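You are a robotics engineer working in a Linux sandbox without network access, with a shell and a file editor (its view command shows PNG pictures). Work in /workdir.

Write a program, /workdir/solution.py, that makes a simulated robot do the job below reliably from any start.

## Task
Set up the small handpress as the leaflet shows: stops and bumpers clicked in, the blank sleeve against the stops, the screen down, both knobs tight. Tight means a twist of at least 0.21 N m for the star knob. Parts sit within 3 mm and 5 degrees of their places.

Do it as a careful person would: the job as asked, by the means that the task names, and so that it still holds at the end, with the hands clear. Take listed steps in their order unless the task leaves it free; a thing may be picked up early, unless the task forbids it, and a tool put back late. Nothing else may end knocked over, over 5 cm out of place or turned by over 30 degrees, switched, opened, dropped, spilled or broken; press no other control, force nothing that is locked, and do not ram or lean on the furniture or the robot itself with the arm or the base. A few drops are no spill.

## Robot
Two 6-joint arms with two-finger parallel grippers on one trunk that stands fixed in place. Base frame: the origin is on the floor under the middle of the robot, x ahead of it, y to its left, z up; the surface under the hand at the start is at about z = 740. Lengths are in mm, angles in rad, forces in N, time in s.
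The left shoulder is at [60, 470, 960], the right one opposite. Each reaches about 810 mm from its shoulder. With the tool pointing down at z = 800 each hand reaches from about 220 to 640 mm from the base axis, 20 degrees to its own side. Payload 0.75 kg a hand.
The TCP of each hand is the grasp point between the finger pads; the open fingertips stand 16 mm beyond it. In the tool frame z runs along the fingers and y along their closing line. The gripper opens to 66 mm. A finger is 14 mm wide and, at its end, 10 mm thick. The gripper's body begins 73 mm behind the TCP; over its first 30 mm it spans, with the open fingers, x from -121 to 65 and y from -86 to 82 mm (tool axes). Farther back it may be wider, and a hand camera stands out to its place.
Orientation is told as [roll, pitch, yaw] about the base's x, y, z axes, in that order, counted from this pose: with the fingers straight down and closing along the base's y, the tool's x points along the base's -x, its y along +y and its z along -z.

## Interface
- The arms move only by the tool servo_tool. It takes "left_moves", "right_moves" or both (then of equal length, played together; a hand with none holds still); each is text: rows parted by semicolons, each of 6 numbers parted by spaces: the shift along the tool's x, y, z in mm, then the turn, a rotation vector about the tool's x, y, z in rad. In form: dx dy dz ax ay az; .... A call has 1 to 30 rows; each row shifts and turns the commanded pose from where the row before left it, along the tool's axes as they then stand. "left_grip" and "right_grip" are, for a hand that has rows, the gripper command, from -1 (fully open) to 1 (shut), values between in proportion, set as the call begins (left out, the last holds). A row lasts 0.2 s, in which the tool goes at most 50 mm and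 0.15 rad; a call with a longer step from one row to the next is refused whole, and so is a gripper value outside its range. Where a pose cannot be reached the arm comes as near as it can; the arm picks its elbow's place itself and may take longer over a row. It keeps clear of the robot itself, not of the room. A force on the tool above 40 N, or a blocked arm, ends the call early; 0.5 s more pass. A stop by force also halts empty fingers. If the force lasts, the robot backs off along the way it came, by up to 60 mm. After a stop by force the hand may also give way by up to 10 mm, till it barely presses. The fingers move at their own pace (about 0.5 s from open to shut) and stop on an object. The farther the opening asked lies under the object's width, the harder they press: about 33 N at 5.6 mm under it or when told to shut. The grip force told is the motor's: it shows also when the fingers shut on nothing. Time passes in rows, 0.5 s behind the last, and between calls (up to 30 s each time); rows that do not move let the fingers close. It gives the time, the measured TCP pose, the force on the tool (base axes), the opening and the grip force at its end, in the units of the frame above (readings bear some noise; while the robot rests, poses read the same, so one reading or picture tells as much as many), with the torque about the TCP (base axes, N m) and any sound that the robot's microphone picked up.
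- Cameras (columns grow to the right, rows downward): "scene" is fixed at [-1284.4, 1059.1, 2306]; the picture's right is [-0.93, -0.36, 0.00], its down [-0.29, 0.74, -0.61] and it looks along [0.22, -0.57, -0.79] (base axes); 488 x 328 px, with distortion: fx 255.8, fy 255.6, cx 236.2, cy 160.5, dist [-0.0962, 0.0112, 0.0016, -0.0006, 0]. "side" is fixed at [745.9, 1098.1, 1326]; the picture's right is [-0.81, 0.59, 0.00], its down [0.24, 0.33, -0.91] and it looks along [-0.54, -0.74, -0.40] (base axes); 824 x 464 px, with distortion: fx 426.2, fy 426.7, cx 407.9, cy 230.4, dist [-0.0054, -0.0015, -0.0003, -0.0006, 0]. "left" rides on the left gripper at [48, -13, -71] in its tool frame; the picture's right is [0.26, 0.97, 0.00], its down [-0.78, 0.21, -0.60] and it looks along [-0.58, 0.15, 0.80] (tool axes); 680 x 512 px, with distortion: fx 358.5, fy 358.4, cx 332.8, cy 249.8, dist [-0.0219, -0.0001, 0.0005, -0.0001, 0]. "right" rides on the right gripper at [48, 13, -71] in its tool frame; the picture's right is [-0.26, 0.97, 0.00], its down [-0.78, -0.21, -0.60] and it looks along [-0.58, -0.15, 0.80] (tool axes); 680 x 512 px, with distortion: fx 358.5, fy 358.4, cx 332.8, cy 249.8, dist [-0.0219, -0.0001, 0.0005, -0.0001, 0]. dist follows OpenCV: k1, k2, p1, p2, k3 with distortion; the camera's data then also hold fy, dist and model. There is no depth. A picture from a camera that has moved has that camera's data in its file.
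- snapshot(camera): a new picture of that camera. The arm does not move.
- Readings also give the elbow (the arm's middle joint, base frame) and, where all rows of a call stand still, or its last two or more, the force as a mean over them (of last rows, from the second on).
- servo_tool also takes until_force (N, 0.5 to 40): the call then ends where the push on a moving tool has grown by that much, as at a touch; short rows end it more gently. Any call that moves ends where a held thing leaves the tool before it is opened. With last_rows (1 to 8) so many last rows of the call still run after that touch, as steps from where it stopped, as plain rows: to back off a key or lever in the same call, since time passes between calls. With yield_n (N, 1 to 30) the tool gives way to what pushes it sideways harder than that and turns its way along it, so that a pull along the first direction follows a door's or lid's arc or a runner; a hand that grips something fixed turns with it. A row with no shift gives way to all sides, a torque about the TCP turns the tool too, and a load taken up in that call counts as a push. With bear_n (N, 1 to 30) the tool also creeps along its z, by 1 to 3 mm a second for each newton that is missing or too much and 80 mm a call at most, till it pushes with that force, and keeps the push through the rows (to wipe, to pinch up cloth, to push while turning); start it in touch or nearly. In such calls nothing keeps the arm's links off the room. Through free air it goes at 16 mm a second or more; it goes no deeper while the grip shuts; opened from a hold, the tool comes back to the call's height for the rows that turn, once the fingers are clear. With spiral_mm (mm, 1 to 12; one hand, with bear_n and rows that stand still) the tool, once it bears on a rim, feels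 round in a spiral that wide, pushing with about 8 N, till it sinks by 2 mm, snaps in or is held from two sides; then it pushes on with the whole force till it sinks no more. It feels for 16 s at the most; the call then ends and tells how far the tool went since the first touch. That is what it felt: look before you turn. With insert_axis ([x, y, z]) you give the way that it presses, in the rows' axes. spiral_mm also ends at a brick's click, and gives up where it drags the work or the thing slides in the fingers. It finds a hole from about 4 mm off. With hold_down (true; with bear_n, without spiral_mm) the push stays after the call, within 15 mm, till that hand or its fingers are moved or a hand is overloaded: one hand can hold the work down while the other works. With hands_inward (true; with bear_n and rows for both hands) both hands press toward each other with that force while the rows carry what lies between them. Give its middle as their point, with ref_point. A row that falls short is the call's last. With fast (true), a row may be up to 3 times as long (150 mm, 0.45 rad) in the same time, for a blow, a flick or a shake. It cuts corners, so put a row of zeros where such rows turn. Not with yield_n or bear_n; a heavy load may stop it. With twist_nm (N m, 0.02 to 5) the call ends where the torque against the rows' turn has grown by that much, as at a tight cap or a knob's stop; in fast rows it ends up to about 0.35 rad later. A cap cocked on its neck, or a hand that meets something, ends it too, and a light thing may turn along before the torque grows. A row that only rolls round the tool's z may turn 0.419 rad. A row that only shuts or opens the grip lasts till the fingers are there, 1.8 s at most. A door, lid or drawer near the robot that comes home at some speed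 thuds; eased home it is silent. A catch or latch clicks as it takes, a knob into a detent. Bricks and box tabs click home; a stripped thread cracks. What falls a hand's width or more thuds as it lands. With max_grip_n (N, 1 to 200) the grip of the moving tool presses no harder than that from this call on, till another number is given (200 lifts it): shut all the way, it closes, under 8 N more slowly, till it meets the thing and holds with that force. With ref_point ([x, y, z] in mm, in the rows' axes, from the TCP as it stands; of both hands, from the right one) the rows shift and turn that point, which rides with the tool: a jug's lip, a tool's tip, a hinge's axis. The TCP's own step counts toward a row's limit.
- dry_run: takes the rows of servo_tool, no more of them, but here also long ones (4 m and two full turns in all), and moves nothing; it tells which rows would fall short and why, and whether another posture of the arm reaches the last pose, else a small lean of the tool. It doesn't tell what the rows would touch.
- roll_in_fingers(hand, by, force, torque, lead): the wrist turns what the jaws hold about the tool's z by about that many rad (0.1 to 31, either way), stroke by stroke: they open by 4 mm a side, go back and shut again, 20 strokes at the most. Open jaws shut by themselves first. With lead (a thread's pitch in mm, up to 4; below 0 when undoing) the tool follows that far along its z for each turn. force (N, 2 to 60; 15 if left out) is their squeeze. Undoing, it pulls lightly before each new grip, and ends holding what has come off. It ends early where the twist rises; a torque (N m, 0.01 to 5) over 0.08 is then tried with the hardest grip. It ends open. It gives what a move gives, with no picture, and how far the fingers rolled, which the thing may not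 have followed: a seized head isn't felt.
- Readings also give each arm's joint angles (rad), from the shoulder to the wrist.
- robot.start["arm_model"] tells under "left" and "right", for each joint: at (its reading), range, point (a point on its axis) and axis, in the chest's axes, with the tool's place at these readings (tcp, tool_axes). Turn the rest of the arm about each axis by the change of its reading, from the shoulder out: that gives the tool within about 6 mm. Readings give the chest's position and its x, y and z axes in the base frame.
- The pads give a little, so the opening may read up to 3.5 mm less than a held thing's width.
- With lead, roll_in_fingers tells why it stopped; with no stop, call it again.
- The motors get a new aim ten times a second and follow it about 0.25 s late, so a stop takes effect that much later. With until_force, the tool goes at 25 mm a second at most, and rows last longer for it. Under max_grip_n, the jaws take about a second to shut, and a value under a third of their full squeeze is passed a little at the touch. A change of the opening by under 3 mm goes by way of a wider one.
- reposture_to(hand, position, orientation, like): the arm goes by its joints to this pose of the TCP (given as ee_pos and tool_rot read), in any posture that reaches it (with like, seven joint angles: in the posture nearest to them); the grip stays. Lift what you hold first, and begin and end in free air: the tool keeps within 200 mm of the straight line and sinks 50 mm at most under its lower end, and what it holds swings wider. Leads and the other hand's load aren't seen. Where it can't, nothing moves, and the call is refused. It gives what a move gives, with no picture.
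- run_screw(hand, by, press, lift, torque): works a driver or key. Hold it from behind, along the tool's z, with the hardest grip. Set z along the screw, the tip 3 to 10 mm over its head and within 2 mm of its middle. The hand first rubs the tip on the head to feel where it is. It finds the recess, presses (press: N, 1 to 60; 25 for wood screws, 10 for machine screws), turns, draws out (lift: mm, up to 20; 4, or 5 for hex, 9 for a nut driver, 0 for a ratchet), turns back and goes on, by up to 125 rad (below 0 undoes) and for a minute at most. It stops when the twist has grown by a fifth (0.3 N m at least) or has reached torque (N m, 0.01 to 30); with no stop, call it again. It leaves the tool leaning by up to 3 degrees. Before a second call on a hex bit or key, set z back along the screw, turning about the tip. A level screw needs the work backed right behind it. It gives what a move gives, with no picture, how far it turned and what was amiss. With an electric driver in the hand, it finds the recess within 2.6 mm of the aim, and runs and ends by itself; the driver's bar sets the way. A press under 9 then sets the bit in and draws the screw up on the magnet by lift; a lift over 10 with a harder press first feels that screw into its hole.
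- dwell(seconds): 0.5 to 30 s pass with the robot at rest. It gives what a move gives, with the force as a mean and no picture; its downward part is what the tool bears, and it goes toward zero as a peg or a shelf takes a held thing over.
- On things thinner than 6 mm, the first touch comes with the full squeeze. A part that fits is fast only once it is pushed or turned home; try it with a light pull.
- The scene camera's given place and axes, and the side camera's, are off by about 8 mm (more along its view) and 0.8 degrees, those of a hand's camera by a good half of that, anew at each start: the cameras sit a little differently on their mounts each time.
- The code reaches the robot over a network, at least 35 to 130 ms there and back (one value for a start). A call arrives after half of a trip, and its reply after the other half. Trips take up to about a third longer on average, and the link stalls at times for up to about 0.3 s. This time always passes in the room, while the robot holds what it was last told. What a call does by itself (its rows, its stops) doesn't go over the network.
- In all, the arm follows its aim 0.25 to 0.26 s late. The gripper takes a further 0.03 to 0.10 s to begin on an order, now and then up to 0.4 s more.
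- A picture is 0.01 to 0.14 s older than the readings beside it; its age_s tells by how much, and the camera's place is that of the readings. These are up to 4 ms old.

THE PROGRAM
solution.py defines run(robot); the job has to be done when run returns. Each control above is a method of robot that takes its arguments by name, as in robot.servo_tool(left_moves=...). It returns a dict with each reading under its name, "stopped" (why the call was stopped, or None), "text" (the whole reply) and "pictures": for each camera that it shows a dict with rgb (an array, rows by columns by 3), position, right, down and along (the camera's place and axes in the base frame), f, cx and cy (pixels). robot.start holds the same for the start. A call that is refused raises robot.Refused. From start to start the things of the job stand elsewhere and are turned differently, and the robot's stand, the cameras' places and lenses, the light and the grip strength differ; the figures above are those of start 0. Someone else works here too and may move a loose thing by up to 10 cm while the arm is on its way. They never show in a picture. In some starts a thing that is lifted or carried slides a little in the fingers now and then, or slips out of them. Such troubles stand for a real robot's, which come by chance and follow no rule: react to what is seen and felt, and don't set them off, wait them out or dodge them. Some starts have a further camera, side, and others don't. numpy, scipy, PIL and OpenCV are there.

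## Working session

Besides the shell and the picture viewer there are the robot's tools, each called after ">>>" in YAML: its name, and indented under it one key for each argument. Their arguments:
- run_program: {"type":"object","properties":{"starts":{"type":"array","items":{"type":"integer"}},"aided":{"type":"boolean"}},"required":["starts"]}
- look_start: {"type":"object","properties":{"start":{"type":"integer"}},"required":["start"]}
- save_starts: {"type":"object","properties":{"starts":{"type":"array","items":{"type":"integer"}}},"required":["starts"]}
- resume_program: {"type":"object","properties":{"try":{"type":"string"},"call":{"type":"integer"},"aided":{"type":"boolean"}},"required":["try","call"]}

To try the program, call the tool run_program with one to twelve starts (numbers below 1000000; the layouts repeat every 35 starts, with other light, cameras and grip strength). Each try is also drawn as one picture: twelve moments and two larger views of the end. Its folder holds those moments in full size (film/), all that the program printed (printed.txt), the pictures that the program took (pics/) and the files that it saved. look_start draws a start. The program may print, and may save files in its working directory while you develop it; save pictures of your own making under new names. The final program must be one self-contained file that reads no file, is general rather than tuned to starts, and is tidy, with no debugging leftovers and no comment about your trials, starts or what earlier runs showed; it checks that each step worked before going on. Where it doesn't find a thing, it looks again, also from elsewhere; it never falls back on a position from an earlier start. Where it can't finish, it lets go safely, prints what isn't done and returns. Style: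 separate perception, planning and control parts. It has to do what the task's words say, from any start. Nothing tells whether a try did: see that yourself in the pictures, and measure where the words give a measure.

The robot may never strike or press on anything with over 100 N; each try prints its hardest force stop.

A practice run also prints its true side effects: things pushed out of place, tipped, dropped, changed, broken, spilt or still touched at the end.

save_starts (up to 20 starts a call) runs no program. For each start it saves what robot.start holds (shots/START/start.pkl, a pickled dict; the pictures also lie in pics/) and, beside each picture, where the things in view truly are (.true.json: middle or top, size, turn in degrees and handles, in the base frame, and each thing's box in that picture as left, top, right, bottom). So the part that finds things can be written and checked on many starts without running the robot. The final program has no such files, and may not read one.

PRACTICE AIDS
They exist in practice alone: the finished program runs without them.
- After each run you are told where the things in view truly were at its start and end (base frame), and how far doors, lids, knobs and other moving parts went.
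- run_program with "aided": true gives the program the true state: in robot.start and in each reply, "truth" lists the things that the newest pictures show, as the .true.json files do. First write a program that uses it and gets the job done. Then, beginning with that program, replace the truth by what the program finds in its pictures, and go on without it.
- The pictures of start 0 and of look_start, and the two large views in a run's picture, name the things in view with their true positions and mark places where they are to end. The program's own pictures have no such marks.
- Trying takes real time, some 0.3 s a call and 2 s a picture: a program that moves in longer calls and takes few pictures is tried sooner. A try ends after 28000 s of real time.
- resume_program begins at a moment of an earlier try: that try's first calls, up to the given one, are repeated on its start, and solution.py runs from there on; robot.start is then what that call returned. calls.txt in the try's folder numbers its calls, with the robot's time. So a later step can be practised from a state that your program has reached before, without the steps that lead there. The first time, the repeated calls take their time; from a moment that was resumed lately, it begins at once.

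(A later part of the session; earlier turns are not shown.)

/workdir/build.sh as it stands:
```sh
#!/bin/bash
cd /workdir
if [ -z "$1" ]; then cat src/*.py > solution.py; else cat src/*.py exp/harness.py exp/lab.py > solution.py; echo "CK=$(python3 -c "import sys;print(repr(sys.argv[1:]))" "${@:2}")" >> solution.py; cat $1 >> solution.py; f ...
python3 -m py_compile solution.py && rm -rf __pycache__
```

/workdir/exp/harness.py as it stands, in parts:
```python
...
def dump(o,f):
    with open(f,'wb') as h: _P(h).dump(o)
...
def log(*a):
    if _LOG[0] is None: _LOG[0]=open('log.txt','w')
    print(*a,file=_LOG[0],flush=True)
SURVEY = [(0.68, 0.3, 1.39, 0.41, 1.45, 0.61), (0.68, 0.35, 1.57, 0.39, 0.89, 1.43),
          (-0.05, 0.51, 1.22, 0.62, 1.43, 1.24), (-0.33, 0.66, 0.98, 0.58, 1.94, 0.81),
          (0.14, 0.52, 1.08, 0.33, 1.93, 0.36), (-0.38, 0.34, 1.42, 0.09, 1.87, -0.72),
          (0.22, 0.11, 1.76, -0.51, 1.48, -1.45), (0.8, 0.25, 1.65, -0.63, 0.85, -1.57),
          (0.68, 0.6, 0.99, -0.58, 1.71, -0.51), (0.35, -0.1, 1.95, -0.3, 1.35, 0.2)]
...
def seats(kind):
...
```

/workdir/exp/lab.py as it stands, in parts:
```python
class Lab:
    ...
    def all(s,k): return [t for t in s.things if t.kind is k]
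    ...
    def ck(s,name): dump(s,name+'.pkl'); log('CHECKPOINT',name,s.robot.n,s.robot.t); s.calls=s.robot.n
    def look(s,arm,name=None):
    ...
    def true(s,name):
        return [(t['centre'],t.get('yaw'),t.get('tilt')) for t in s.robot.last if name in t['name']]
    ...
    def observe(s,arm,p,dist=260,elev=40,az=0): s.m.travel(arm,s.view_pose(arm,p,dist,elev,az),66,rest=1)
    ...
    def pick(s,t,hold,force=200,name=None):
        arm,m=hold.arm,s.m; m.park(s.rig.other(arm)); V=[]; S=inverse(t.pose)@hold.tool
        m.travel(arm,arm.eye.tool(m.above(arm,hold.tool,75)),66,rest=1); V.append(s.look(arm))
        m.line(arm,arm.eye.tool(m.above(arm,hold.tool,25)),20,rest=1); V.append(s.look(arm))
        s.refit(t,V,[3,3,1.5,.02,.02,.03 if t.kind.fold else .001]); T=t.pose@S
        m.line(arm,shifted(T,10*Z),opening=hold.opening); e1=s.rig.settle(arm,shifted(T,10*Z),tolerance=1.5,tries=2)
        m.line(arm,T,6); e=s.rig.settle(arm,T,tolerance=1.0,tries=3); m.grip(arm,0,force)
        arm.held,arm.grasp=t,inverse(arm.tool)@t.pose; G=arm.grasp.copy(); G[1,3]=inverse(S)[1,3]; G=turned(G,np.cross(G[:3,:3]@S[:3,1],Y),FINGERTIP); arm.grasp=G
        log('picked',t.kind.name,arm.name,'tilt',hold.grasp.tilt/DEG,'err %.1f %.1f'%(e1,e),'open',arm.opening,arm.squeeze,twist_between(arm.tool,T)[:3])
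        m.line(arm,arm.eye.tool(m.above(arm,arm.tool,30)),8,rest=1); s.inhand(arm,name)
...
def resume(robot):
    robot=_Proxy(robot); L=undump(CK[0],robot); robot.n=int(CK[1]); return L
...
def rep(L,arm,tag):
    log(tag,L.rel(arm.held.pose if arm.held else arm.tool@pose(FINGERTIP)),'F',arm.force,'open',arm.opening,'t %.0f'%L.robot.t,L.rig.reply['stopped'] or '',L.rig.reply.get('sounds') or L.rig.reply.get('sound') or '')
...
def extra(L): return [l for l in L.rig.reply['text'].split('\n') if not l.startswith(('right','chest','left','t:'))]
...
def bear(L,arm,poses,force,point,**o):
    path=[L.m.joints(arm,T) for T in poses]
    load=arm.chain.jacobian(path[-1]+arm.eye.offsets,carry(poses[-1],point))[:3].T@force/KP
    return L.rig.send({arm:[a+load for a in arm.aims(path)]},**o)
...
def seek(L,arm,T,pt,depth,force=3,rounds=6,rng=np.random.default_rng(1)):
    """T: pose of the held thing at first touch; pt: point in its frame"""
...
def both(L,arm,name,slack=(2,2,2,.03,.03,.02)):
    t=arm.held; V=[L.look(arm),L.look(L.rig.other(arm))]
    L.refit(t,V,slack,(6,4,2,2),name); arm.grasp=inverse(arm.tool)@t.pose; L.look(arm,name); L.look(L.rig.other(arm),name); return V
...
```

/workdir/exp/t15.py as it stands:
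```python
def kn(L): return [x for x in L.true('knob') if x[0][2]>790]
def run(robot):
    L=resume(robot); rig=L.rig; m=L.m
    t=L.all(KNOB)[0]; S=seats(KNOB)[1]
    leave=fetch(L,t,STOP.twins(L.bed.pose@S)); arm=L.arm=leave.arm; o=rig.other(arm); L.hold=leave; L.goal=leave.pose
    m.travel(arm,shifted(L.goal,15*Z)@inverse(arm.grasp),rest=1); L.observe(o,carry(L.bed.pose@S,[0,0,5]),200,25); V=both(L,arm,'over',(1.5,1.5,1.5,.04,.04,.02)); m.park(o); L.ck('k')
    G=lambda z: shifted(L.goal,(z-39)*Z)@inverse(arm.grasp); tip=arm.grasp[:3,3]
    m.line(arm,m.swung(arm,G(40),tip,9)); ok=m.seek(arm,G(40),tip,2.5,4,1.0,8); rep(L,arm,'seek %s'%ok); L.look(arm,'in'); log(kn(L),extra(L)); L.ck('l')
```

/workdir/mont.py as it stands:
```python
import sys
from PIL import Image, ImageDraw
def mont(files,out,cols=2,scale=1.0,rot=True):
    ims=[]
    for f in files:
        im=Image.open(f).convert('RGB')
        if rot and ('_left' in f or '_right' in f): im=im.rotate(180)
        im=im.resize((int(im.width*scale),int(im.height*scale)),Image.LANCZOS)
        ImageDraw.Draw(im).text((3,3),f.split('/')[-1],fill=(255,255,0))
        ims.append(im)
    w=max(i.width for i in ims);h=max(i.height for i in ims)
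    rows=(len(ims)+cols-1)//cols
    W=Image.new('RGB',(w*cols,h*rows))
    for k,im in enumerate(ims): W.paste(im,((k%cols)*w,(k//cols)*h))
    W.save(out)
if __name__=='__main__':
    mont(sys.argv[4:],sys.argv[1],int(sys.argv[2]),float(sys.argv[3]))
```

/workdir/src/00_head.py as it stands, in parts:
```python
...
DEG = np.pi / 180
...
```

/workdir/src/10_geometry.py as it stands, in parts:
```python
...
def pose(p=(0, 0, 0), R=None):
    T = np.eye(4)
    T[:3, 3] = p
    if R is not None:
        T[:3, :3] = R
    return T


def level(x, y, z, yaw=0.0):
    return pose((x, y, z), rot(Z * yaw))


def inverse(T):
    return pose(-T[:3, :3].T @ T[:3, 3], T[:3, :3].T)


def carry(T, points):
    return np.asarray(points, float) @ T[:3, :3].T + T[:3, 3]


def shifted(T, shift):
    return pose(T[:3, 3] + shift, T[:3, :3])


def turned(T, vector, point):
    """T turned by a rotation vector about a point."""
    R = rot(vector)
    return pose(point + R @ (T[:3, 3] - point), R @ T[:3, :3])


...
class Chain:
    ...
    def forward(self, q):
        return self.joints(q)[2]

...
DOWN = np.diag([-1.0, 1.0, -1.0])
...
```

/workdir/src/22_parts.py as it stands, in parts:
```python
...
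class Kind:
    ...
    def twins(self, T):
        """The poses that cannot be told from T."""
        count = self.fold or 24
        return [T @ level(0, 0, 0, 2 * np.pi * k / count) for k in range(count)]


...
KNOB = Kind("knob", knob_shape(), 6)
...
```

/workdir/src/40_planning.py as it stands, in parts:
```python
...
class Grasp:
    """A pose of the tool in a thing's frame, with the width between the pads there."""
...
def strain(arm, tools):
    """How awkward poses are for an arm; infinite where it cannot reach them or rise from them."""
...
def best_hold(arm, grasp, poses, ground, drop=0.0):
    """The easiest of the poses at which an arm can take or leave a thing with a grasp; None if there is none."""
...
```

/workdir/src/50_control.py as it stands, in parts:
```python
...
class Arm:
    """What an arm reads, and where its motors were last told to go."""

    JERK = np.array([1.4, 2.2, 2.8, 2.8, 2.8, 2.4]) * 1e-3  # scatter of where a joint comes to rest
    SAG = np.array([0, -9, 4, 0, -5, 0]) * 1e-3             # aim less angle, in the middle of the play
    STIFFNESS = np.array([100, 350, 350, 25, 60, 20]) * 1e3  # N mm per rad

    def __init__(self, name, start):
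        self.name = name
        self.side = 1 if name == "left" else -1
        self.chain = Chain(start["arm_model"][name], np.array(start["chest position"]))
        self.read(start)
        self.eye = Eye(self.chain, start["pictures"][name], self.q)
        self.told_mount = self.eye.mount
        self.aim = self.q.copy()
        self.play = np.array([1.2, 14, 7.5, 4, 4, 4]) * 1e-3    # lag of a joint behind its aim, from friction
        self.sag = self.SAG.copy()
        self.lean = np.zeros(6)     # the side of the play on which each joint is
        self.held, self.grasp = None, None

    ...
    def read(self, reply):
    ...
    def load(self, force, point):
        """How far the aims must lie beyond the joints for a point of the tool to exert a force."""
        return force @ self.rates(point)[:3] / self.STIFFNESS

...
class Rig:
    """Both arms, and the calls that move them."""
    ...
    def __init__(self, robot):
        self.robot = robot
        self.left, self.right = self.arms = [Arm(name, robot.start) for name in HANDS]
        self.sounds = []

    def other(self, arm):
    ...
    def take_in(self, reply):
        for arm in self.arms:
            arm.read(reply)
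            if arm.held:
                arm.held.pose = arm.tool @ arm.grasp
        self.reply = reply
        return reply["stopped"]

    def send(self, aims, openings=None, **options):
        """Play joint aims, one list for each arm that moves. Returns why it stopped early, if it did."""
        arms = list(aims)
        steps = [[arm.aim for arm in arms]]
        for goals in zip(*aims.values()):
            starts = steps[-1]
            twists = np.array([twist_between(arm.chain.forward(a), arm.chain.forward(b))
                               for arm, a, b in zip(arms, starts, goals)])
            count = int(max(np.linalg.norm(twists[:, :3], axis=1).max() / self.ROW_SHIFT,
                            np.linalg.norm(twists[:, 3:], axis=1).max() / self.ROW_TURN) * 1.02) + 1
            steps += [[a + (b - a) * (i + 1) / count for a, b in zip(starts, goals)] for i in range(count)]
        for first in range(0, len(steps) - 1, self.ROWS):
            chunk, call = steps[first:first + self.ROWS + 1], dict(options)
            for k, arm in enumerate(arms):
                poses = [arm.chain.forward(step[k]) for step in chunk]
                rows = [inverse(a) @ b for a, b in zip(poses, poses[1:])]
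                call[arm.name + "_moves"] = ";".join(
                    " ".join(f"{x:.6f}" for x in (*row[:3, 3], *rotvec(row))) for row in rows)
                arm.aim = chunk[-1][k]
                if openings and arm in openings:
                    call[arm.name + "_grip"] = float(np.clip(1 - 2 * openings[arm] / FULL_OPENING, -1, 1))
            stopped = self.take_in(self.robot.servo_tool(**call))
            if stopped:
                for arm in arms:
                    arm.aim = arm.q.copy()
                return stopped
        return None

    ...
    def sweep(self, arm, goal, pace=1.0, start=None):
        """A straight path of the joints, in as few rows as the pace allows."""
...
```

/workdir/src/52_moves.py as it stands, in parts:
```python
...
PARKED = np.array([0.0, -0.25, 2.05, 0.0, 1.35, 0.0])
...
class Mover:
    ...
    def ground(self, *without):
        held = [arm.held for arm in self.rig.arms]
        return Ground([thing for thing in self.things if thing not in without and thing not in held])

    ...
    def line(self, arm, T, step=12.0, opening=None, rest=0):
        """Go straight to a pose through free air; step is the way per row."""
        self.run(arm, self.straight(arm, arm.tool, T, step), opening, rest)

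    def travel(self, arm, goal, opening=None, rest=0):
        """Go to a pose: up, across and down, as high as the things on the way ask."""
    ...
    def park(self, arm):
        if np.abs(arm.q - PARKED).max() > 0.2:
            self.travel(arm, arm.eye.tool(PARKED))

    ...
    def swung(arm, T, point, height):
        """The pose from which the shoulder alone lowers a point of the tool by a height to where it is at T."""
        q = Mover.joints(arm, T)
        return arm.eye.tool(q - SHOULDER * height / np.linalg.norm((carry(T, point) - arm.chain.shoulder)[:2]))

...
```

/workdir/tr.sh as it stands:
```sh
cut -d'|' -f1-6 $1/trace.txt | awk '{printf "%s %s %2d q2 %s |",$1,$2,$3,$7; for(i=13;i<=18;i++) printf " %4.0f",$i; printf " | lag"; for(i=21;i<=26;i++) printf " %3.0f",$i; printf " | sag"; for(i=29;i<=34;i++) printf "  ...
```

View /workdir/start0/pics/000_side.png

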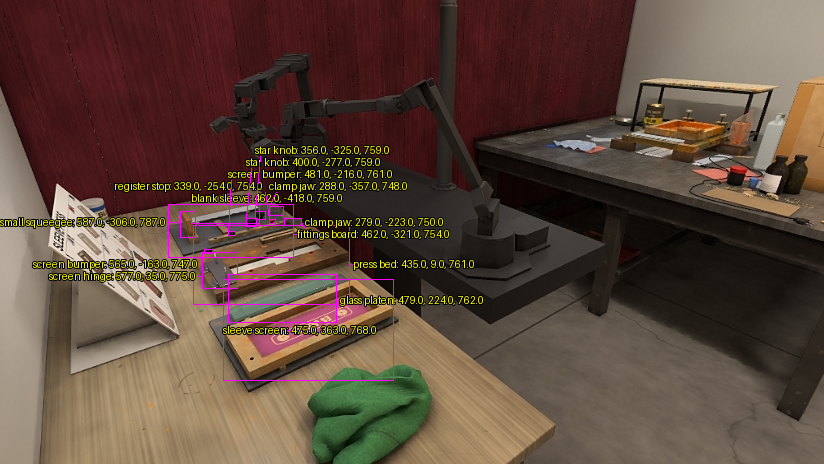

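```bash
cd /workdir && python3 - <<'E'
import re
p='src/50_control.py'; s=open(p).read()
s=s.replace('''    def send(self, aims''','''    def sync(self, arm):
        """Tie the record of an arm's aim to its true command again, without moving it."""
        arm.aim, arm.lean = arm.q + arm.sag, np.zeros(6)
        T = arm.chain.forward(arm.aim)
        angles = Rotation.from_matrix(T[:3, :3] @ DOWN).as_euler("xyz")
        self.take_in(self.robot.reposture_to(hand=arm.name, position=T[:3, 3].tolist(), orientation=angles.tolist(),
                                             like=np.insert(arm.q, 2, 0).tolist()))

    def send(self, aims''')
open(p,'w').write(s)
E
cat > exp/t16.py <<'E'
def run(robot):
    rig=Rig(robot); rng=np.random.default_rng(0); out=[]
    for a in rig.arms: a.sag=np.array([0,-19,-5,0,-2,0])*1e-3; rig.sync(a)
    Q=[q for q in np.array(SURVEY)]+[PARKED,np.array([0,.75,.7,0,.9,0]),np.array([0,.6,.9,0,1.5,0]),np.array([0,.1,1.8,0,.6,0]),np.array([0,.55,1.0,.8,.8,0])]
    for q in Q:
        for sg in (1,-1):
            for arm in rig.arms: pass
            rig.send({a:rig.sweep(a,q-sg*.04+a.sag,start=a.aim)+[q+a.sag]*3 for a in rig.arms})
            out.append([(a.q,a.aim-a.q,sg) for a in rig.arms])
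    pickle.dump(out,open('sag.pkl','wb'))
E
./build.sh exp/t16.py
```

```text
(no output)
```

>>> run_program:
  starts: [1,4,8,12]

```text
start 1: the program ran to its end; ended at 68 s after 32 calls; force stops 0; side effects: none; picture: runs/030_start1/film.png
truly, at the start (base frame, mm): press bed middle [472.0, -50.0, 761.0], turned -90.0 degrees; glass platen middle [461.0, 158.0, 762.0], turned -94.0 degrees; blank sleeve middle [475.0, -467.0, 759.0], turned -1.0 degrees; sleeve screen middle [468.0, 363.0, 768.0], turned 86.0 degrees; clamp jaw middle [540.0, -375.0, 752.0], turned 178.0 degrees; clamp jaw middle [506.0, -544.0, 744.0], turned -5.0 degrees; small squeegee middle [601.0, -357.0, 787.0], turned -91.0 degrees; register stop middle [360.0, -308.0, 754.0], turned -96.0 degrees; register stop middle [437.0, -306.0, 754.0], turned -152.0 degrees; register stop middle [412.0, -207.0, 746.0], turned 36.0 degrees; screen bumper middle [497.0, -265.0, 761.0], turned -91.0 degrees; screen bumper middle [520.0, -224.0, 747.0], turned 47.0 degrees; star knob middle [415.0, -339.0, 759.0], turned 147.0 degrees; star knob middle [391.0, -392.0, 759.0], turned -91.0 degrees; screen board middle [467.0, 255.0, 749.0], turned -94.0 degrees; screen hinge middle [614.0, -25.0, 775.0], turned to -0.0 degrees (shut 0.0, open 65.0)
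truly, at the end (base frame, mm): press bed middle [472.0, -50.0, 761.0], turned -90.0 degrees; glass platen middle [461.0, 158.0, 762.0], turned -94.0 degrees; blank sleeve middle [475.0, -467.0, 759.0], turned -1.0 degrees; sleeve screen middle [468.0, 363.0, 768.0], turned 86.0 degrees; clamp jaw middle [540.0, -375.0, 752.0], turned 178.0 degrees; clamp jaw middle [506.0, -544.0, 744.0], turned -5.0 degrees; small squeegee middle [601.0, -357.0, 787.0], turned -91.0 degrees; screen bumper middle [497.0, -265.0, 761.0], turned -91.0 degrees; screen bumper middle [520.0, -224.0, 747.0], turned 47.0 degrees; star knob middle [415.0, -339.0, 759.0], turned 147.0 degrees; star knob middle [391.0, -392.0, 759.0], turned -91.0 degrees; fittings board middle [476.0, -370.0, 754.0], turned -91.0 degrees; red ink pot middle [872.0, -580.0, 784.0], turned -108.0 degrees; purple ink pot middle [882.0, 610.0, 784.0], turned -72.0 degrees; leaflet middle [797.0, -33.0, 873.0], turned -87.0 degrees; screen board middle [467.0, 255.0, 749.0], turned -94.0 degrees
truly, parts that move: screen hinge turns from 0 (shut) to 65 (open) degrees: -0 at the start, -0 to -0 on the way, -0 at the end

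start 4: the program ran to its end; ended at 68 s after 32 calls; force stops 0; side effects: none; picture: runs/030_start4/film.png
truly, at the start (base frame, mm): press bed middle [472.0, -100.0, 761.0], turned -90.0 degrees; glass platen middle [458.0, 134.0, 762.0], turned -89.0 degrees; blank sleeve middle [462.0, -507.0, 759.0], turned 0.0 degrees; sleeve screen middle [449.0, 332.0, 768.0], turned 89.0 degrees; clamp jaw middle [286.0, -360.0, 748.0], turned 41.0 degrees; clamp jaw middle [659.0, -383.0, 744.0], turned -99.0 degrees; small squeegee middle [587.0, -395.0, 787.0], turned -90.0 degrees; register stop middle [321.0, -251.0, 746.0], turned 107.0 degrees; register stop middle [382.0, -252.0, 746.0], turned 98.0 degrees; screen bumper middle [490.0, -261.0, 747.0], turned 1.0 degrees; screen bumper middle [572.0, -286.0, 755.0], turned -90.0 degrees; star knob middle [379.0, -353.0, 759.0], turned 138.0 degrees; star knob middle [377.0, -433.0, 759.0], turned -90.0 degrees; screen board middle [457.0, 231.0, 749.0], turned -89.0 degrees; screen hinge middle [614.0, -75.0, 775.0], turned to -0.0 degrees (shut 0.0, open 65.0); fittings board middle [462.0, -410.0, 754.0], turned -90.0 degrees
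truly, at the end (base frame, mm): press bed middle [472.0, -100.0, 761.0], turned -90.0 degrees; glass platen middle [458.0, 134.0, 762.0], turned -89.0 degrees; blank sleeve middle [462.0, -507.0, 759.0], turned 0.0 degrees; sleeve screen middle [449.0, 332.0, 768.0], turned 89.0 degrees; clamp jaw middle [286.0, -360.0, 748.0], turned 41.0 degrees; clamp jaw middle [659.0, -383.0, 744.0], turned -99.0 degrees; small squeegee middle [587.0, -395.0, 787.0], turned -90.0 degrees; star knob middle [379.0, -353.0, 759.0], turned 138.0 degrees; star knob middle [377.0, -433.0, 759.0], turned -90.0 degrees; leaflet middle [786.0, -77.0, 873.0], turned -88.0 degrees; fittings board middle [462.0, -410.0, 754.0], turned -90.0 degrees; green t-shirt middle [498.0, 537.0, 766.0]; screen hinge middle [614.0, -75.0, 775.0], turned to -0.0 degrees (shut 0.0, open 65.0); red ink pot middle [872.0, -630.0, 784.0], turned -108.0 degrees; screen board middle [457.0, 231.0, 749.0], turned -89.0 degrees; green ink pot middle [852.0, 650.0, 784.0], turned -70.0 degrees
truly, parts that move: screen hinge turns from 0 (shut) to 65 (open) degrees: -0 at the start, -0 to -0 on the way, -0 at the end

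start 8: the program ran to its end; ended at 68 s after 32 calls; force stops 0; side effects: none; picture: runs/030_start8/film.png
truly, at the start (base frame, mm): press bed middle [522.0, -50.0, 761.0], turned -90.0 degrees; glass platen middle [535.0, 185.0, 762.0], turned -94.0 degrees; blank sleeve middle [514.0, -463.0, 759.0], turned 1.0 degrees; sleeve screen middle [545.0, 324.0, 768.0], turned -94.0 degrees; clamp jaw middle [330.0, -403.0, 748.0], turned 105.0 degrees; clamp jaw middle [480.0, -541.0, 744.0], turned 163.0 degrees; small squeegee middle [637.0, -348.0, 787.0], turned -89.0 degrees; register stop middle [389.0, -202.0, 746.0], turned 105.0 degrees; register stop middle [515.0, -217.0, 746.0], turned 79.0 degrees; screen bumper middle [539.0, -278.0, 755.0], turned -125.0 degrees; screen bumper middle [620.0, -215.0, 747.0], turned -141.0 degrees; star knob middle [402.0, -338.0, 759.0], turned -161.0 degrees; star knob middle [483.0, -401.0, 759.0], turned 18.0 degrees; fittings board middle [512.0, -366.0, 754.0], turned -89.0 degrees; screen hinge middle [664.0, -25.0, 775.0], turned to -0.0 degrees (shut 0.0, open 65.0)
truly, at the end (base frame, mm): press bed middle [522.0, -50.0, 761.0], turned -90.0 degrees; glass platen middle [535.0, 185.0, 762.0], turned -94.0 degrees; blank sleeve middle [514.0, -463.0, 759.0], turned 1.0 degrees; sleeve screen middle [545.0, 324.0, 768.0], turned -94.0 degrees; clamp jaw middle [330.0, -403.0, 748.0], turned 105.0 degrees; clamp jaw middle [480.0, -541.0, 744.0], turned 163.0 degrees; small squeegee middle [637.0, -348.0, 787.0], turned -89.0 degrees; register stop middle [389.0, -202.0, 746.0], turned 105.0 degrees; register stop middle [515.0, -217.0, 746.0], turned 79.0 degrees; screen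 bumper middle [620.0, -215.0, 747.0], turned -141.0 degrees; star knob middle [402.0, -338.0, 759.0], turned -161.0 degrees; star knob middle [483.0, -401.0, 759.0], turned 18.0 degrees; fittings board middle [512.0, -366.0, 754.0], turned -89.0 degrees; screen board middle [542.0, 282.0, 749.0], turned -94.0 degrees; leaflet middle [849.0, -66.0, 873.0], turned -93.0 degrees; green t-shirt middle [548.0, 588.0, 766.0]
truly, parts that move: screen hinge turns from 0 (shut) to 65 (open) degrees: -0 at the start, -0 to -0 on the way, -0 at the end

start 12: the program ran to its end; ended at 69 s after 32 calls; force stops 0; side effects: none; picture: runs/030_start12/film.png
truly, at the start (base frame, mm): press bed middle [520.0, -28.0, 761.0], turned 96.0 degrees; glass platen middle [514.0, 180.0, 762.0], turned -95.0 degrees; blank sleeve middle [526.0, -478.0, 759.0], turned -4.0 degrees; sleeve screen middle [514.0, 349.0, 768.0], turned 76.0 degrees; clamp jaw middle [650.0, -236.0, 744.0], turned -11.0 degrees; clamp jaw middle [598.0, -401.0, 752.0], turned -172.0 degrees; small squeegee middle [658.0, -375.0, 787.0], turned -94.0 degrees; register stop middle [343.0, -201.0, 746.0], turned 0.0 degrees; register stop middle [421.0, -207.0, 746.0], turned -169.0 degrees; register stop middle [477.0, -212.0, 746.0], turned 98.0 degrees; screen bumper middle [559.0, -278.0, 761.0], turned -94.0 degrees; screen bumper middle [565.0, -199.0, 747.0], turned -26.0 degrees; star knob middle [437.0, -315.0, 759.0], turned -6.0 degrees; star knob middle [474.0, -408.0, 759.0], turned 33.0 degrees; screen hinge middle [381.0, -68.0, 775.0], turned to -0.0 degrees (shut 0.0, open 65.0); fittings board middle [532.0, -381.0, 754.0], turned -94.0 degrees
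truly, at the end (base frame, mm): press bed middle [520.0, -28.0, 761.0], turned 96.0 degrees; glass platen middle [514.0, 180.0, 762.0], turned -95.0 degrees; blank sleeve middle [526.0, -478.0, 759.0], turned -4.0 degrees; sleeve screen middle [514.0, 349.0, 768.0], turned 76.0 degrees; clamp jaw middle [650.0, -236.0, 744.0], turned -11.0 degrees; clamp jaw middle [598.0, -401.0, 752.0], turned -172.0 degrees; small squeegee middle [658.0, -375.0, 787.0], turned -94.0 degrees; register stop middle [343.0, -201.0, 746.0], turned 0.0 degrees; register stop middle [421.0, -207.0, 746.0], turned -169.0 degrees; register stop middle [477.0, -212.0, 746.0], turned 98.0 degrees; star knob middle [437.0, -315.0, 759.0], turned -6.0 degrees; star knob middle [474.0, -408.0, 759.0], turned 33.0 degrees; fittings board middle [532.0, -381.0, 754.0], turned -94.0 degrees; screen board middle [521.0, 277.0, 749.0], turned -95.0 degrees; green t-shirt middle [548.0, 588.0, 766.0]; red ink pot middle [922.0, -580.0, 784.0], turned -108.0 degrees
truly, parts that move: screen hinge turns from 0 (shut) to 65 (open) degrees: -0 at the start, -0 to -0 on the way, -0 at the end
```

```bash
cd /workdir && cat > exp/sag.py <<'E'
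import pickle,numpy as np
np.set_printoptions(precision=1,suppress=True,linewidth=200)
for s in (1,4,8,12):
    o=pickle.load(open(f'runs/030_start{s}/sag.pkl','rb'))
    for k in (0,1):
        q=np.array([x[k][0] for x in o]); l=np.array([x[k][1] for x in o])*1e3; sg=np.array([x[k][2] for x in o])
        k0=np.arctan2(59.5,300)
        a=np.sin(q[:,1]+k0); b=np.sin(q[:,1]+q[:,2]); c=b*np.cos(q[:,4])+np.cos(q[:,1]+q[:,2])*np.sin(q[:,4])*np.cos(q[:,3])
        r=[]
        for j,F in ((0,[]),(1,[a,b,c]),(2,[b,c]),(3,[b*np.sin(q[:,3])*np.sin(q[:,4])]),(4,[c]),(5,[])):
            A=np.array([sg,*F,np.ones(len(q))]).T; x=np.linalg.lstsq(A,l[:,j],rcond=None)[0]; r.append('%s(%.1f)'%(x,np.std(A@x-l[:,j])))
        print(s,k,*r)
print(np.c_[q,l][:12])
E
python3 exp/sag.py
```

```text
1 0 [ 1.1 -0.6](3.9) [ 12.3  -0.6  -7.8  -0.4 -10.4](6.2) [   5.6 -157.3   -7.3  144. ](9.6) [2.  4.4 1.1](3.2) [ 2.9 -4.5  2.9](5.2) [ 2.6 -0.9](5.5)
1 1 [ 0.7 -0.4](3.1) [ 12.  -17.3  60.5   0.3 -67. ](6.4) [  5.  -45.2  -3.2  31.9](9.7) [3.2 3.7 0.1](3.0) [ 4.4 -3.9  3.5](6.1) [ 1.6 -0. ](4.6)
4 0 [-0.7 -1.6](2.4) [ 13.  -11.6  24.5  -2.9 -34.4](5.6) [   4.2 -121.5   -2.2  106.6](7.3) [2.4 5.5 1. ](2.4) [ 5.7 -2.   2.3](4.0) [ 1.5 -2.1](3.9)
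4 1 [-0.1 -1.9](2.3) [ 12.6  -7.6 -51.4  -9.2  38.3](4.1) [   4.8 -110.9    5.6   96.8](6.7) [2.9 6.7 1.3](3.4) [ 4.6 -5.7  1.5](4.5) [ 1.5 -1.4](4.9)
8 0 [ 0.3 -1.5](3.5) [  13.   -16.1  102.4    1.7 -108.9](4.5) [   5.5 -163.3   -7.9  148.6](5.3) [2.6 5.5 0.7](2.8) [ 3.3 -1.4  1.7](4.6) [ 2.1 -0.4](4.5)
8 1 [0.9 0.3](4.9) [ 11.3 -20.6  57.8  -3.6 -62.8](3.8) [  6.3 -80.6  -0.9  69.3](6.8) [2.2 7.  0.4](4.3) [ 3.8 -5.6 -0.2](5.7) [2.9 0.2](6.9)
12 0 [ 0.2 -1.2](1.9) [ 12.8  -8.7 -16.3  -4.2   3.4](4.8) [ 5.1 -6.  -1.4 -3.4](6.1) [2.4 4.5 0.2](2.8) [ 2.8 -2.  -0.1](4.3) [ 1.5 -2. ](3.8)
12 1 [ 0.3 -0.9](2.1) [ 11.9 -21.4  83.5   3.4 -88.5](4.8) [   5.8 -149.   -16.3  136.6](8.2) [ 1.6  4.3 -0. ](3.2) [3.  4.2 0.7](6.2) [2.  0.6](4.8)
[[  0.7   0.3   1.4   0.4   1.4   0.6   1.  -12.5   2.5   3.9  -1.3  -1.5]
 [  0.7   0.3   1.4   0.4   1.5   0.6  -1.4 -34.7 -13.8   3.1  -4.   -2.3]
 [  0.7   0.3   1.6   0.4   0.9   1.4   0.9  -6.1  -1.5   0.4  -1.2   2.7]
 [  0.7   0.4   1.6   0.4   0.9   1.4  -3.5 -33.8 -14.    0.6   0.3  -7.5]
 [ -0.    0.5   1.2   0.6   1.4   1.2  -0.3  -4.3  -0.4   5.5   1.7   3.7]
 [ -0.1   0.5   1.2   0.6   1.4   1.2   0.7 -37.9  -8.7   4.   -6.8  -2.9]
 [ -0.3   0.7   1.    0.6   1.9   0.8  -2.1  -9.2  -0.2   4.1   4.4   3.2]
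 [ -0.3   0.7   1.    0.6   1.9   0.8   0.7 -37.   -7.8   1.9  -6.7  -5.5]
 [  0.1   0.5   1.1   0.3   1.9   0.4   1.4  -8.7   0.9   3.4   1.8   2.4]
 [  0.1   0.5   1.1   0.3   1.9   0.4   0.1 -26.3 -26.3   1.2   8.8  -0.5]
 [ -0.4   0.3   1.4   0.1   1.9  -0.7  -0.7  -2.4 -11.2   6.3  13.7  -0. ]
 [ -0.4   0.4   1.4   0.1   1.9  -0.7   0.5 -29.7 -11.3  -1.9  -5.   -8. ]]
```

```bash
cd /workdir && python3 - <<'E'
p='src/50_control.py'; s=open(p).read()
s=s.replace("SAG = np.array([0, -9, 4, 0, -5, 0]) * 1e-3 ","SAG = np.array([0, -19, -7, 2, 0, 0]) * 1e-3")
s=s.replace("np.array([1.2, 14, 7.5, 4, 4, 4]) * 1e-3 ","np.array([1.2, 13, 5, 2, 3, 2]) * 1e-3  ")
s=s.replace('''        self.sounds = []
''','''        for arm in self.arms:
            self.sync(arm)
''')
open(p,'w').write(s)
E
cat >> exp/lab.py <<'E'
def fresh(L):
    for a in L.rig.arms: a.sag=Arm.SAG.copy(); a.play=np.array([1.2,13,5,2,3,2])*1e-3; L.rig.sync(a)
E
sed -i 's/L=resume(robot); rig=L.rig; m=L.m/L=resume(robot); rig=L.rig; m=L.m; fresh(L)/' exp/t15.py; ./build.sh exp/t15.py /workdir/runs/021_start1/j.pkl 145
```

```text
(no output)
```

>>> resume_program:
  try: "021_start1"
  call: 145
  aided: true

```text
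start 1: the program ran to its end; ended at 280 s after 60 calls; force stops 0; side effects: sp knob0 is still touched; picture: runs/031_start1/film.png
truly, at the start (base frame, mm): press bed middle [472.0, -50.0, 761.0], turned -90.0 degrees; glass platen middle [461.0, 158.0, 762.0], turned -94.0 degrees; blank sleeve middle [475.0, -467.0, 759.0], turned -1.0 degrees; sleeve screen middle [468.0, 363.0, 768.0], turned 86.0 degrees; clamp jaw middle [540.0, -375.0, 752.0], turned 178.0 degrees; clamp jaw middle [506.0, -544.0, 744.0], turned -5.0 degrees; small squeegee middle [601.0, -357.0, 787.0], turned -91.0 degrees; register stop middle [360.0, -308.0, 754.0], turned -96.0 degrees; register stop middle [437.0, -306.0, 754.0], turned -152.0 degrees; register stop middle [412.0, -207.0, 746.0], turned 36.0 degrees; screen bumper middle [497.0, -265.0, 761.0], turned -91.0 degrees; screen bumper middle [520.0, -224.0, 747.0], turned 47.0 degrees; star knob middle [415.0, -339.0, 759.0], turned 147.0 degrees; star knob middle [391.0, -392.0, 759.0], turned -91.0 degrees; screen board middle [467.0, 255.0, 749.0], turned -94.0 degrees; screen hinge middle [614.0, -25.0, 775.0], turned to -0.0 degrees (shut 0.0, open 65.0)
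truly, at the end (base frame, mm): press bed middle [418.0, -43.0, 761.0], turned -91.0 degrees; glass platen middle [461.0, 158.0, 762.0], turned -94.0 degrees; blank sleeve middle [475.0, -467.0, 759.0], turned -1.0 degrees; sleeve screen middle [414.0, -18.0, 784.0], turned -91.0 degrees; clamp jaw middle [540.0, -375.0, 752.0], turned 178.0 degrees; clamp jaw middle [559.0, -69.0, 797.0], turned -91.0 degrees; small squeegee middle [601.0, -357.0, 787.0], turned -91.0 degrees; register stop middle [360.0, -308.0, 754.0], turned -96.0 degrees; register stop middle [412.0, -207.0, 746.0], turned 36.0 degrees; screen bumper middle [520.0, -224.0, 747.0], turned 47.0 degrees; star knob middle [557.0, -69.0, 822.0], turned 41.0 degrees; screen hinge middle [561.0, -21.0, 775.0], turned to 0.1 degrees (shut 0.0, open 65.0); leaflet middle [797.0, -33.0, 873.0], turned -87.0 degrees; green t-shirt middle [498.0, 587.0, 766.0]; fittings board middle [476.0, -370.0, 754.0], turned -91.0 degrees; screen board middle [467.0, 255.0, 749.0], turned -94.0 degrees
truly, parts that move: screen hinge turns from 0 (shut) to 65 (open) degrees: -0 at the start, -0 to 1.7 on the way, 0.1 at the end
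```

```bash
cd /workdir && cat runs/031_start1/log.txt; ls runs/031_start1; bash tr.sh runs/031_start1 | head -30; python3 mont.py v/a.png 2 0.6 runs/031_start1/o*.png
```

```text
route knob 1.0 right False tilt 25.0 29.5 [139. -23.  39.  -0.  -0.  45.]
 fit  knob [-0.07  0.44 -0.04 -0.6   0.1  -0.14] 0.67 97
picked knob right tilt 25.0 err 1.1 0.6 open 30.4 32.5 [-1.99 -0.45  0.28]
 inhand [-0.97 -0.25 -0.9  -0.57 -0.47 -0.7 ] 0.59 47 open 30.4
  view dist 335
 fit over knob [ 0.51 -0.65 -0.44 -1.62  0.22 -0.32] 0.45 112
CHECKPOINT k 168 229.1
  tap 0 1 [0. 0.] [-0.13  0.44] [-0.25 -0.28 -0.18] [-0.13 -0.27 -0.27] [ 4.4  5.2 10.5]
  tap 1 1 [0.25 0.5 ] [-0.4 -0.3] [ 0.    0.04 -0.15] [-5.2 -5.8  4.9]
  tap 2 1 [0.75 0.75] [0.7  0.16] [ 0.14 -0.09 -0.02] [-0.02 -0.18  0.02] [-8.2 -7.7  6.6]
  tap 3 3 [0.5 1. ] [1.02 1.31] [1.74 2.56 1.11] [2.07 2.92 1.17] [0.8 1.3 6.8]
  tap 4 2 [0.5 1. ] [0.23 1.19] [-0.16  0.61 -0.01] [-0.2   0.6  -0.04] [3.1 2.4 9.7]
  tap 5 2 [1.25 0.  ] [1.36 0.45] [2.41 1.5  1.52] [2.38 1.6  1.69] [-2.9 -2.9  4.7]
  tap 6 0 [1.25 0.  ] [1.42 0.16] [1.14 0.21 1.33] [1.9 2.  3.8]
  tap 7 2 [-1.5  -0.25] [-1.5  -1.68] [-0.86 -0.07  2.68] [-0.1   0.35  0.47] [-0.15  0.45  0.35] [ 2.1  2.  10.2]
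seek False [138.84 -22.55  40.35   0.93   1.89  44.18] F [ 2.1  2.  10.2] open 30.7 t 279  
[([557.0, -69.0, 822.0], 41.0, 0)] []
CHECKPOINT l 205 279.4
calls.txt
film
film.png
k.pkl
l.pkl
log.txt
o17_held.png
o18_over.png
o19_over.png
o20_in.png
pics
printed.txt
solution.py
trace.txt
148 l 14 q2 2.05 | -848 -1068 1069   45  418  -51 | lag   1 -14  -3   6   6  -0 | sag   0 -19  -7   2   0   0 | play  1 13  5  2  3  2
149 r 16 q2 2.05 | -594 -720 1305  727 -289 -2532 | lag  -1 -11  -4  -2   5  14 | sag   0 -19  -7   2   0   0 | play  1 13  5  2  3  2
151 r  4 q2 2.08 |   -0  115   30   85 -114 -112 | lag  -1  -2  -8   0   1   6 | sag   0 -19  -8   0   2   5 | play  1 13  5  1  2  1
153 r  2 q2 2.08 |   -0   40    2   22  -35  -26 | lag   9  -1 -20  -6  -2  13 | sag   0 -18  -9  -0   2   6 | play  1 14  4  1  2  1
154 r  1 q2 2.08 |    4    3   -1    4  -10   -7 | lag   8 -20  -8  -6  -3  15 | sag   1 -17  -9  -2   2   8 | play  1 14  4  0  2  0
155 r  1 q2 2.08 |    1   -1    1    1   -1    2 | lag   2 -16 -10   4   9   1 | sag   3 -17  -9  -2   1   8 | play  2 14  4  0  3  0
156 r  2 q2 2.07 |    4   29   -4   12  -14  -16 | lag   4  -3 -15  -4  -0   8 | sag   3 -17  -9  -2   1   8 | play  2 14  4  0  3  0
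157 r  1 q2 2.07 |    2    2   -6   -2   -5    6 | lag   2  -5 -10  -1   5   3 | sag   3 -17 -10  -3   2   8 | play  2 14  4  0  2  0
158 r  5 q2 2.07 |    3  -89   -3  -68   62   91 | lag   1 -23 -15  -0   8   2 | sag   3 -17 -10  -3   2   8 | play  2 14  4  0  2  0
162 r 35 q2 0.56 |  652  714 -1505 -1030  606 3024 | lag   1   2 -41  -5  20  -1 | sag   2 -15 -10  -2   3   6 | play  1 13  4  0  3  0
163 l 13 q2 1.73 |  944  575 -323 -103 -762  154 | lag  -2   5 -19  -5 -10   5 | sag   1 -14  -7   3   1   1 | play  1 12  5  2  3  2
168 l 12 q2 2.05 | -941 -560  313  105  759 -152 | lag   3 -17  -1  -0   3   2 | sag  -0 -12  -9   1  -2   1 | play  0 13  6  3  4  2
169 r  2 q2 0.55 |   -6    2  -11    6  -45    9 | lag  -3 -34 -23   3  12   0 | sag   1 -13 -25  -3  10   4 | play  1 13  4  0  3  0
170 r  3 q2 0.54 |    0    8  -10    2   21    6 | lag   0  -5 -13  -3   2  -5 | sag   0 -14 -23  -1  12   3 | play  2 13  4  1  2  0
171 r  3 q2 0.53 |    0    7  -11   -0    2   -6 | lag   0 -22 -12  -4  -0   1 | sag   0 -15 -23  -1   8   2 | play  2 13  4  1  1  0
172 r  8 q2 0.52 |   -2   11  -11    5   10    0 | lag   2  -0  -8   6   1   1 | sag   0 -15 -23  -1   8   2 | play  2 13  4  1  1  0
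173 r  6 q2 0.53 |   -0   -4    7    1   -6    4 | lag   1   8 -26  10  16  -2 | sag   0 -15 -23  -1   8   2 | play  2 13  4  1  1  0
174 r  1 q2 0.54 |   -0   -5   10    0   -6   -1 | lag   0 -30 -33  -1  14   2 | sag   0 -15 -23  -1   8   2 | play  2 13  4  1  1  0
175 r  1 q2 0.54 |    0   -1    1    1   -1   -4 | lag   0 -36 -24  -2   2  -4 | sag   0 -16 -23  -1   8   2 | play  2 13  4  1  1  0
176 r  8 q2 0.52 |   -1   10  -20    4   11   -3 | lag   1  -5   0   6  -1   3 | sag   0 -16 -23  -1   8   0 | play  2 13  4  1  1  1
177 r  1 q2 0.51 |   -0    2   -4    2    4   -0 | lag   1 -38 -19  -3   4   1 | sag   0 -16 -23  -1   8   0 | play  2 13  4  1  1  1
178 r  1 q2 0.49 |    0   -1  -29   -1   16   -7 | lag   0 -34  -6   0  -8  -5 | sag   0 -18 -23  -1   8   0 | play  2 13  4  1  1  1
179 r  8 q2 0.47 |   -1   25  -21    5   16   -2 | lag   1  -7   9   5 -14   1 | sag   0 -18 -16  -1   0  -1 | play  2 13  3  1  1  1
180 r  6 q2 0.44 |   -1   14  -30    4   20   -2 | lag   1 -12  18   6 -18   1 | sag   0 -18 -16  -1   0  -1 | play  2 13  3  1  1  1
181 r  1 q2 0.46 |   -1  -10   20    1  -12    1 | lag   1 -29 -36  -2  13  -2 | sag   0 -18 -16  -1   0  -1 | play  2 13  3  1  1  1
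182 r  1 q2 0.44 |   -1    4  -18    4    8  -17 | lag   1 -42  -7  -5 -13   1 | sag   0 -18 -25  -1   4  -1 | play  2 13  3  1  1  1
183 r  1 q2 0.43 |    1   -0   -4    0  -14   -4 | lag  -0 -22 -22  -2   9  -1 | sag   0 -22 -17  -1  -5  -0 | play  2 13  3  1  1  1
184 r  3 q2 0.42 |    0    0  -10   -1   18    1 | lag   0 -22  -7   0  -4  -4 | sag   0 -22 -17  -1   0  -0 | play  2 13  3  1  1  1
185 r  8 q2 0.42 |   -2   11   -1    8   -5   -3 | lag   2  -0 -12   2   6   3 | sag   0 -22 -17  -1  -1  -0 | play  2 13  3  1  1  1
186 r  6 q2 0.44 |   -1  -10   20    3  -15    3 | lag   2   8 -33   6  16  -4 | sag   0 -22 -17  -1  -1  -0 | play  2 13  3  1  1  1
```

View /workdir/v/a.png

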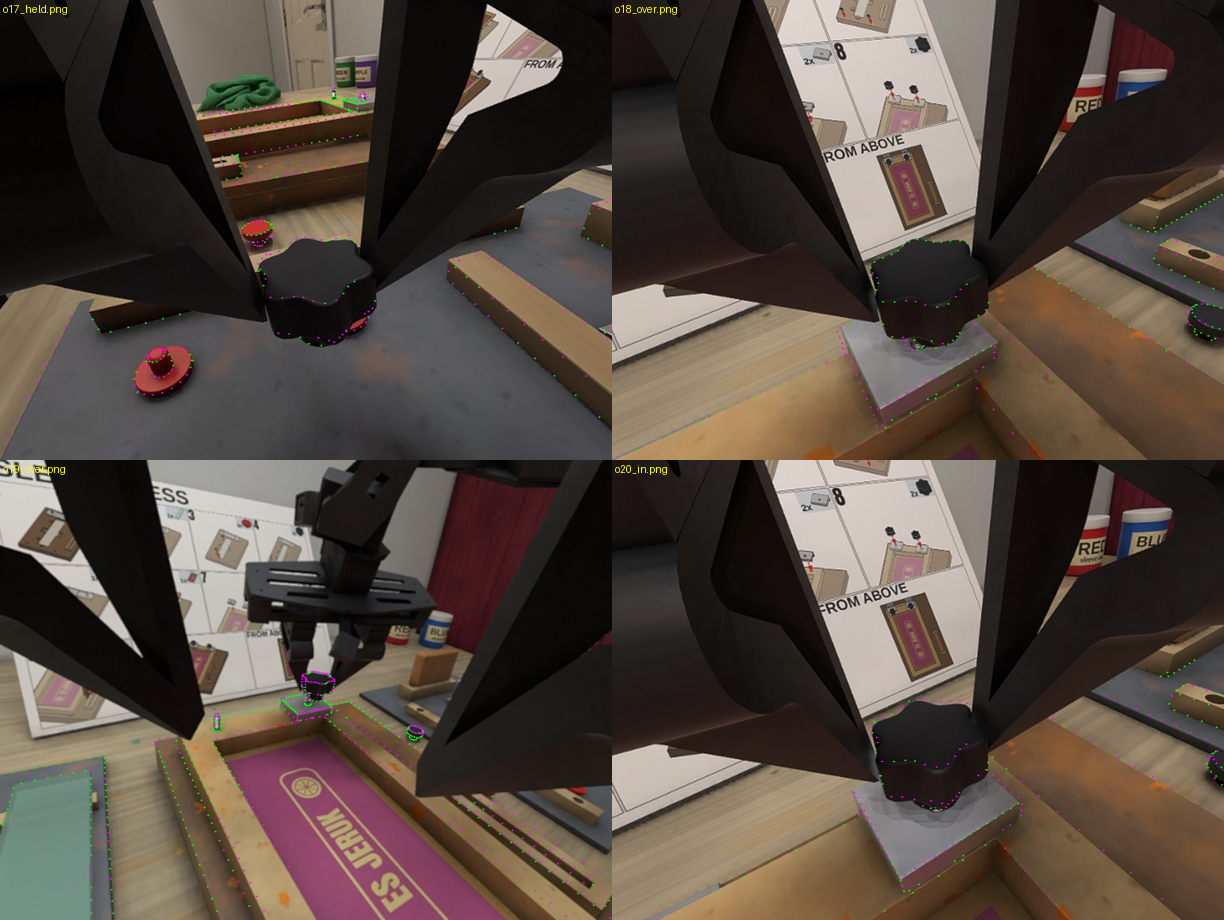

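```bash
cd /workdir && sed -i 's/V=\[\]; S=inverse(t.pose)@hold.tool/V=[]; t.pose=hold.pose; S=hold.grasp.tool/' exp/lab.py && cat > exp/t17.py <<'E'
def kn(L): return [x for x in L.true('knob') if x[0][2]>790]
def arc(arm,p,tilt,height):
    hd=np.arctan2(*(p-arm.chain.shoulder)[1::-1]); g=Grasp((0,0,17),0,tilt,29.5,10)
    A=np.arange(-90,91,5); c=strain(arm,np.array([level(*p[:2],height,hd+a*DEG)@g.tool for a in A])); ok=A[c<3]
    return (ok.min(),ok.max()) if len(ok) else None
def run(robot):
    L=resume(robot); rig=L.rig; m=L.m; fresh(L)
    t=L.all(KNOB)[0]; S=seats(KNOB)[1]; p=(L.bed.pose@S)[:3,3]
    for arm in rig.arms: log(arm.name,[(k,arc(arm,p,k*DEG,810)) for k in range(20,56,5)])
    arm=L.arm=rig.right; o=rig.left; g=Grasp((0,0,17),0,40*DEG,29.5,10); L.hd=hd=np.arctan2(*(p-arm.chain.shoulder)[1::-1]); L.p=p; L.g=g
    take=best_hold(arm,g,KNOB.twins(t.pose),m.ground(t)); L.pick(t,take,name='held')
    L.goal=level(*p,hd+50*DEG)
    m.travel(arm,shifted(L.goal,15*Z)@inverse(arm.grasp),rest=1); L.observe(o,carry(L.bed.pose@S,[0,0,5]),200,25); V=both(L,arm,'over',(1.5,1.5,1.5,.04,.04,.02)); m.park(o)
    G=lambda z: shifted(L.goal,(z-39)*Z)@inverse(arm.grasp); tip=arm.grasp[:3,3]
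    m.line(arm,m.swung(arm,G(41.5),tip,9)); ok=m.seek(arm,G(41.5),tip,1.0,4,1.0,5); rep(L,arm,'seek %s'%ok); L.look(arm,'in'); log(kn(L),extra(L)); L.ck('l')
    T0=arm.tool; c=carry(T0,tip)
    for a in (25,50,75,100):
        bear(L,arm,[turned(T0,-Z*b*DEG,c) for b in np.linspace(a-25,a,6)[1:]],-3*Z,tip); rep(L,arm,'turn %d'%a); L.look(arm); log(kn(L),arm.torque,extra(L))
    L.ck('m')
    T=arm.tool; m.line(arm,shifted(T,4*Z),2); rep(L,arm,'lift'); L.look(arm,'lift'); log(kn(L),arm.torque,extra(L))
E
./build.sh exp/t17.py /workdir/runs/021_start1/j.pkl 145
```

```text
(no output)
```

>>> resume_program:
  try: "021_start1"
  call: 145
  aided: true

```text
start 1: the program ran to its end; ended at 261 s after 54 calls; force stops 0; side effects: sp knob0 is still touched; picture: runs/032_start1/film.png
truly, at the start (base frame, mm): press bed middle [472.0, -50.0, 761.0], turned -90.0 degrees; glass platen middle [461.0, 158.0, 762.0], turned -94.0 degrees; blank sleeve middle [475.0, -467.0, 759.0], turned -1.0 degrees; sleeve screen middle [468.0, 363.0, 768.0], turned 86.0 degrees; clamp jaw middle [540.0, -375.0, 752.0], turned 178.0 degrees; clamp jaw middle [506.0, -544.0, 744.0], turned -5.0 degrees; small squeegee middle [601.0, -357.0, 787.0], turned -91.0 degrees; register stop middle [360.0, -308.0, 754.0], turned -96.0 degrees; register stop middle [437.0, -306.0, 754.0], turned -152.0 degrees; register stop middle [412.0, -207.0, 746.0], turned 36.0 degrees; screen bumper middle [497.0, -265.0, 761.0], turned -91.0 degrees; screen bumper middle [520.0, -224.0, 747.0], turned 47.0 degrees; star knob middle [415.0, -339.0, 759.0], turned 147.0 degrees; star knob middle [391.0, -392.0, 759.0], turned -91.0 degrees; screen board middle [467.0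, 255.0, 749.0], turned -94.0 degrees; screen hinge middle [614.0, -25.0, 775.0], turned to -0.0 degrees (shut 0.0, open 65.0)
truly, at the end (base frame, mm): press bed middle [417.0, -44.0, 761.0], turned -92.0 degrees; glass platen middle [461.0, 158.0, 762.0], turned -94.0 degrees; blank sleeve middle [475.0, -467.0, 759.0], turned -1.0 degrees; sleeve screen middle [413.0, -19.0, 783.0], turned -92.0 degrees; clamp jaw middle [540.0, -375.0, 752.0], turned 178.0 degrees; clamp jaw middle [558.0, -72.0, 797.0], turned -91.0 degrees; small squeegee middle [601.0, -357.0, 787.0], turned -91.0 degrees; register stop middle [360.0, -308.0, 754.0], turned -96.0 degrees; register stop middle [412.0, -207.0, 746.0], turned 36.0 degrees; screen bumper middle [520.0, -224.0, 747.0], turned 47.0 degrees; star knob middle [555.0, -71.0, 821.0], turned 59.0 degrees; screen hinge middle [560.0, -24.0, 775.0], turned to -0.0 degrees (shut 0.0, open 65.0); leaflet middle [797.0, -33.0, 873.0], turned -87.0 degrees; green t-shirt middle [498.0, 587.0, 766.0]; fittings board middle [476.0, -370.0, 754.0], turned -91.0 degrees; screen board middle [467.0, 255.0, 749.0], turned -94.0 degrees
truly, parts that move: screen hinge turns from 0 (shut) to 65 (open) degrees: -0 at the start, -0 to -0 on the way, -0 at the end
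```

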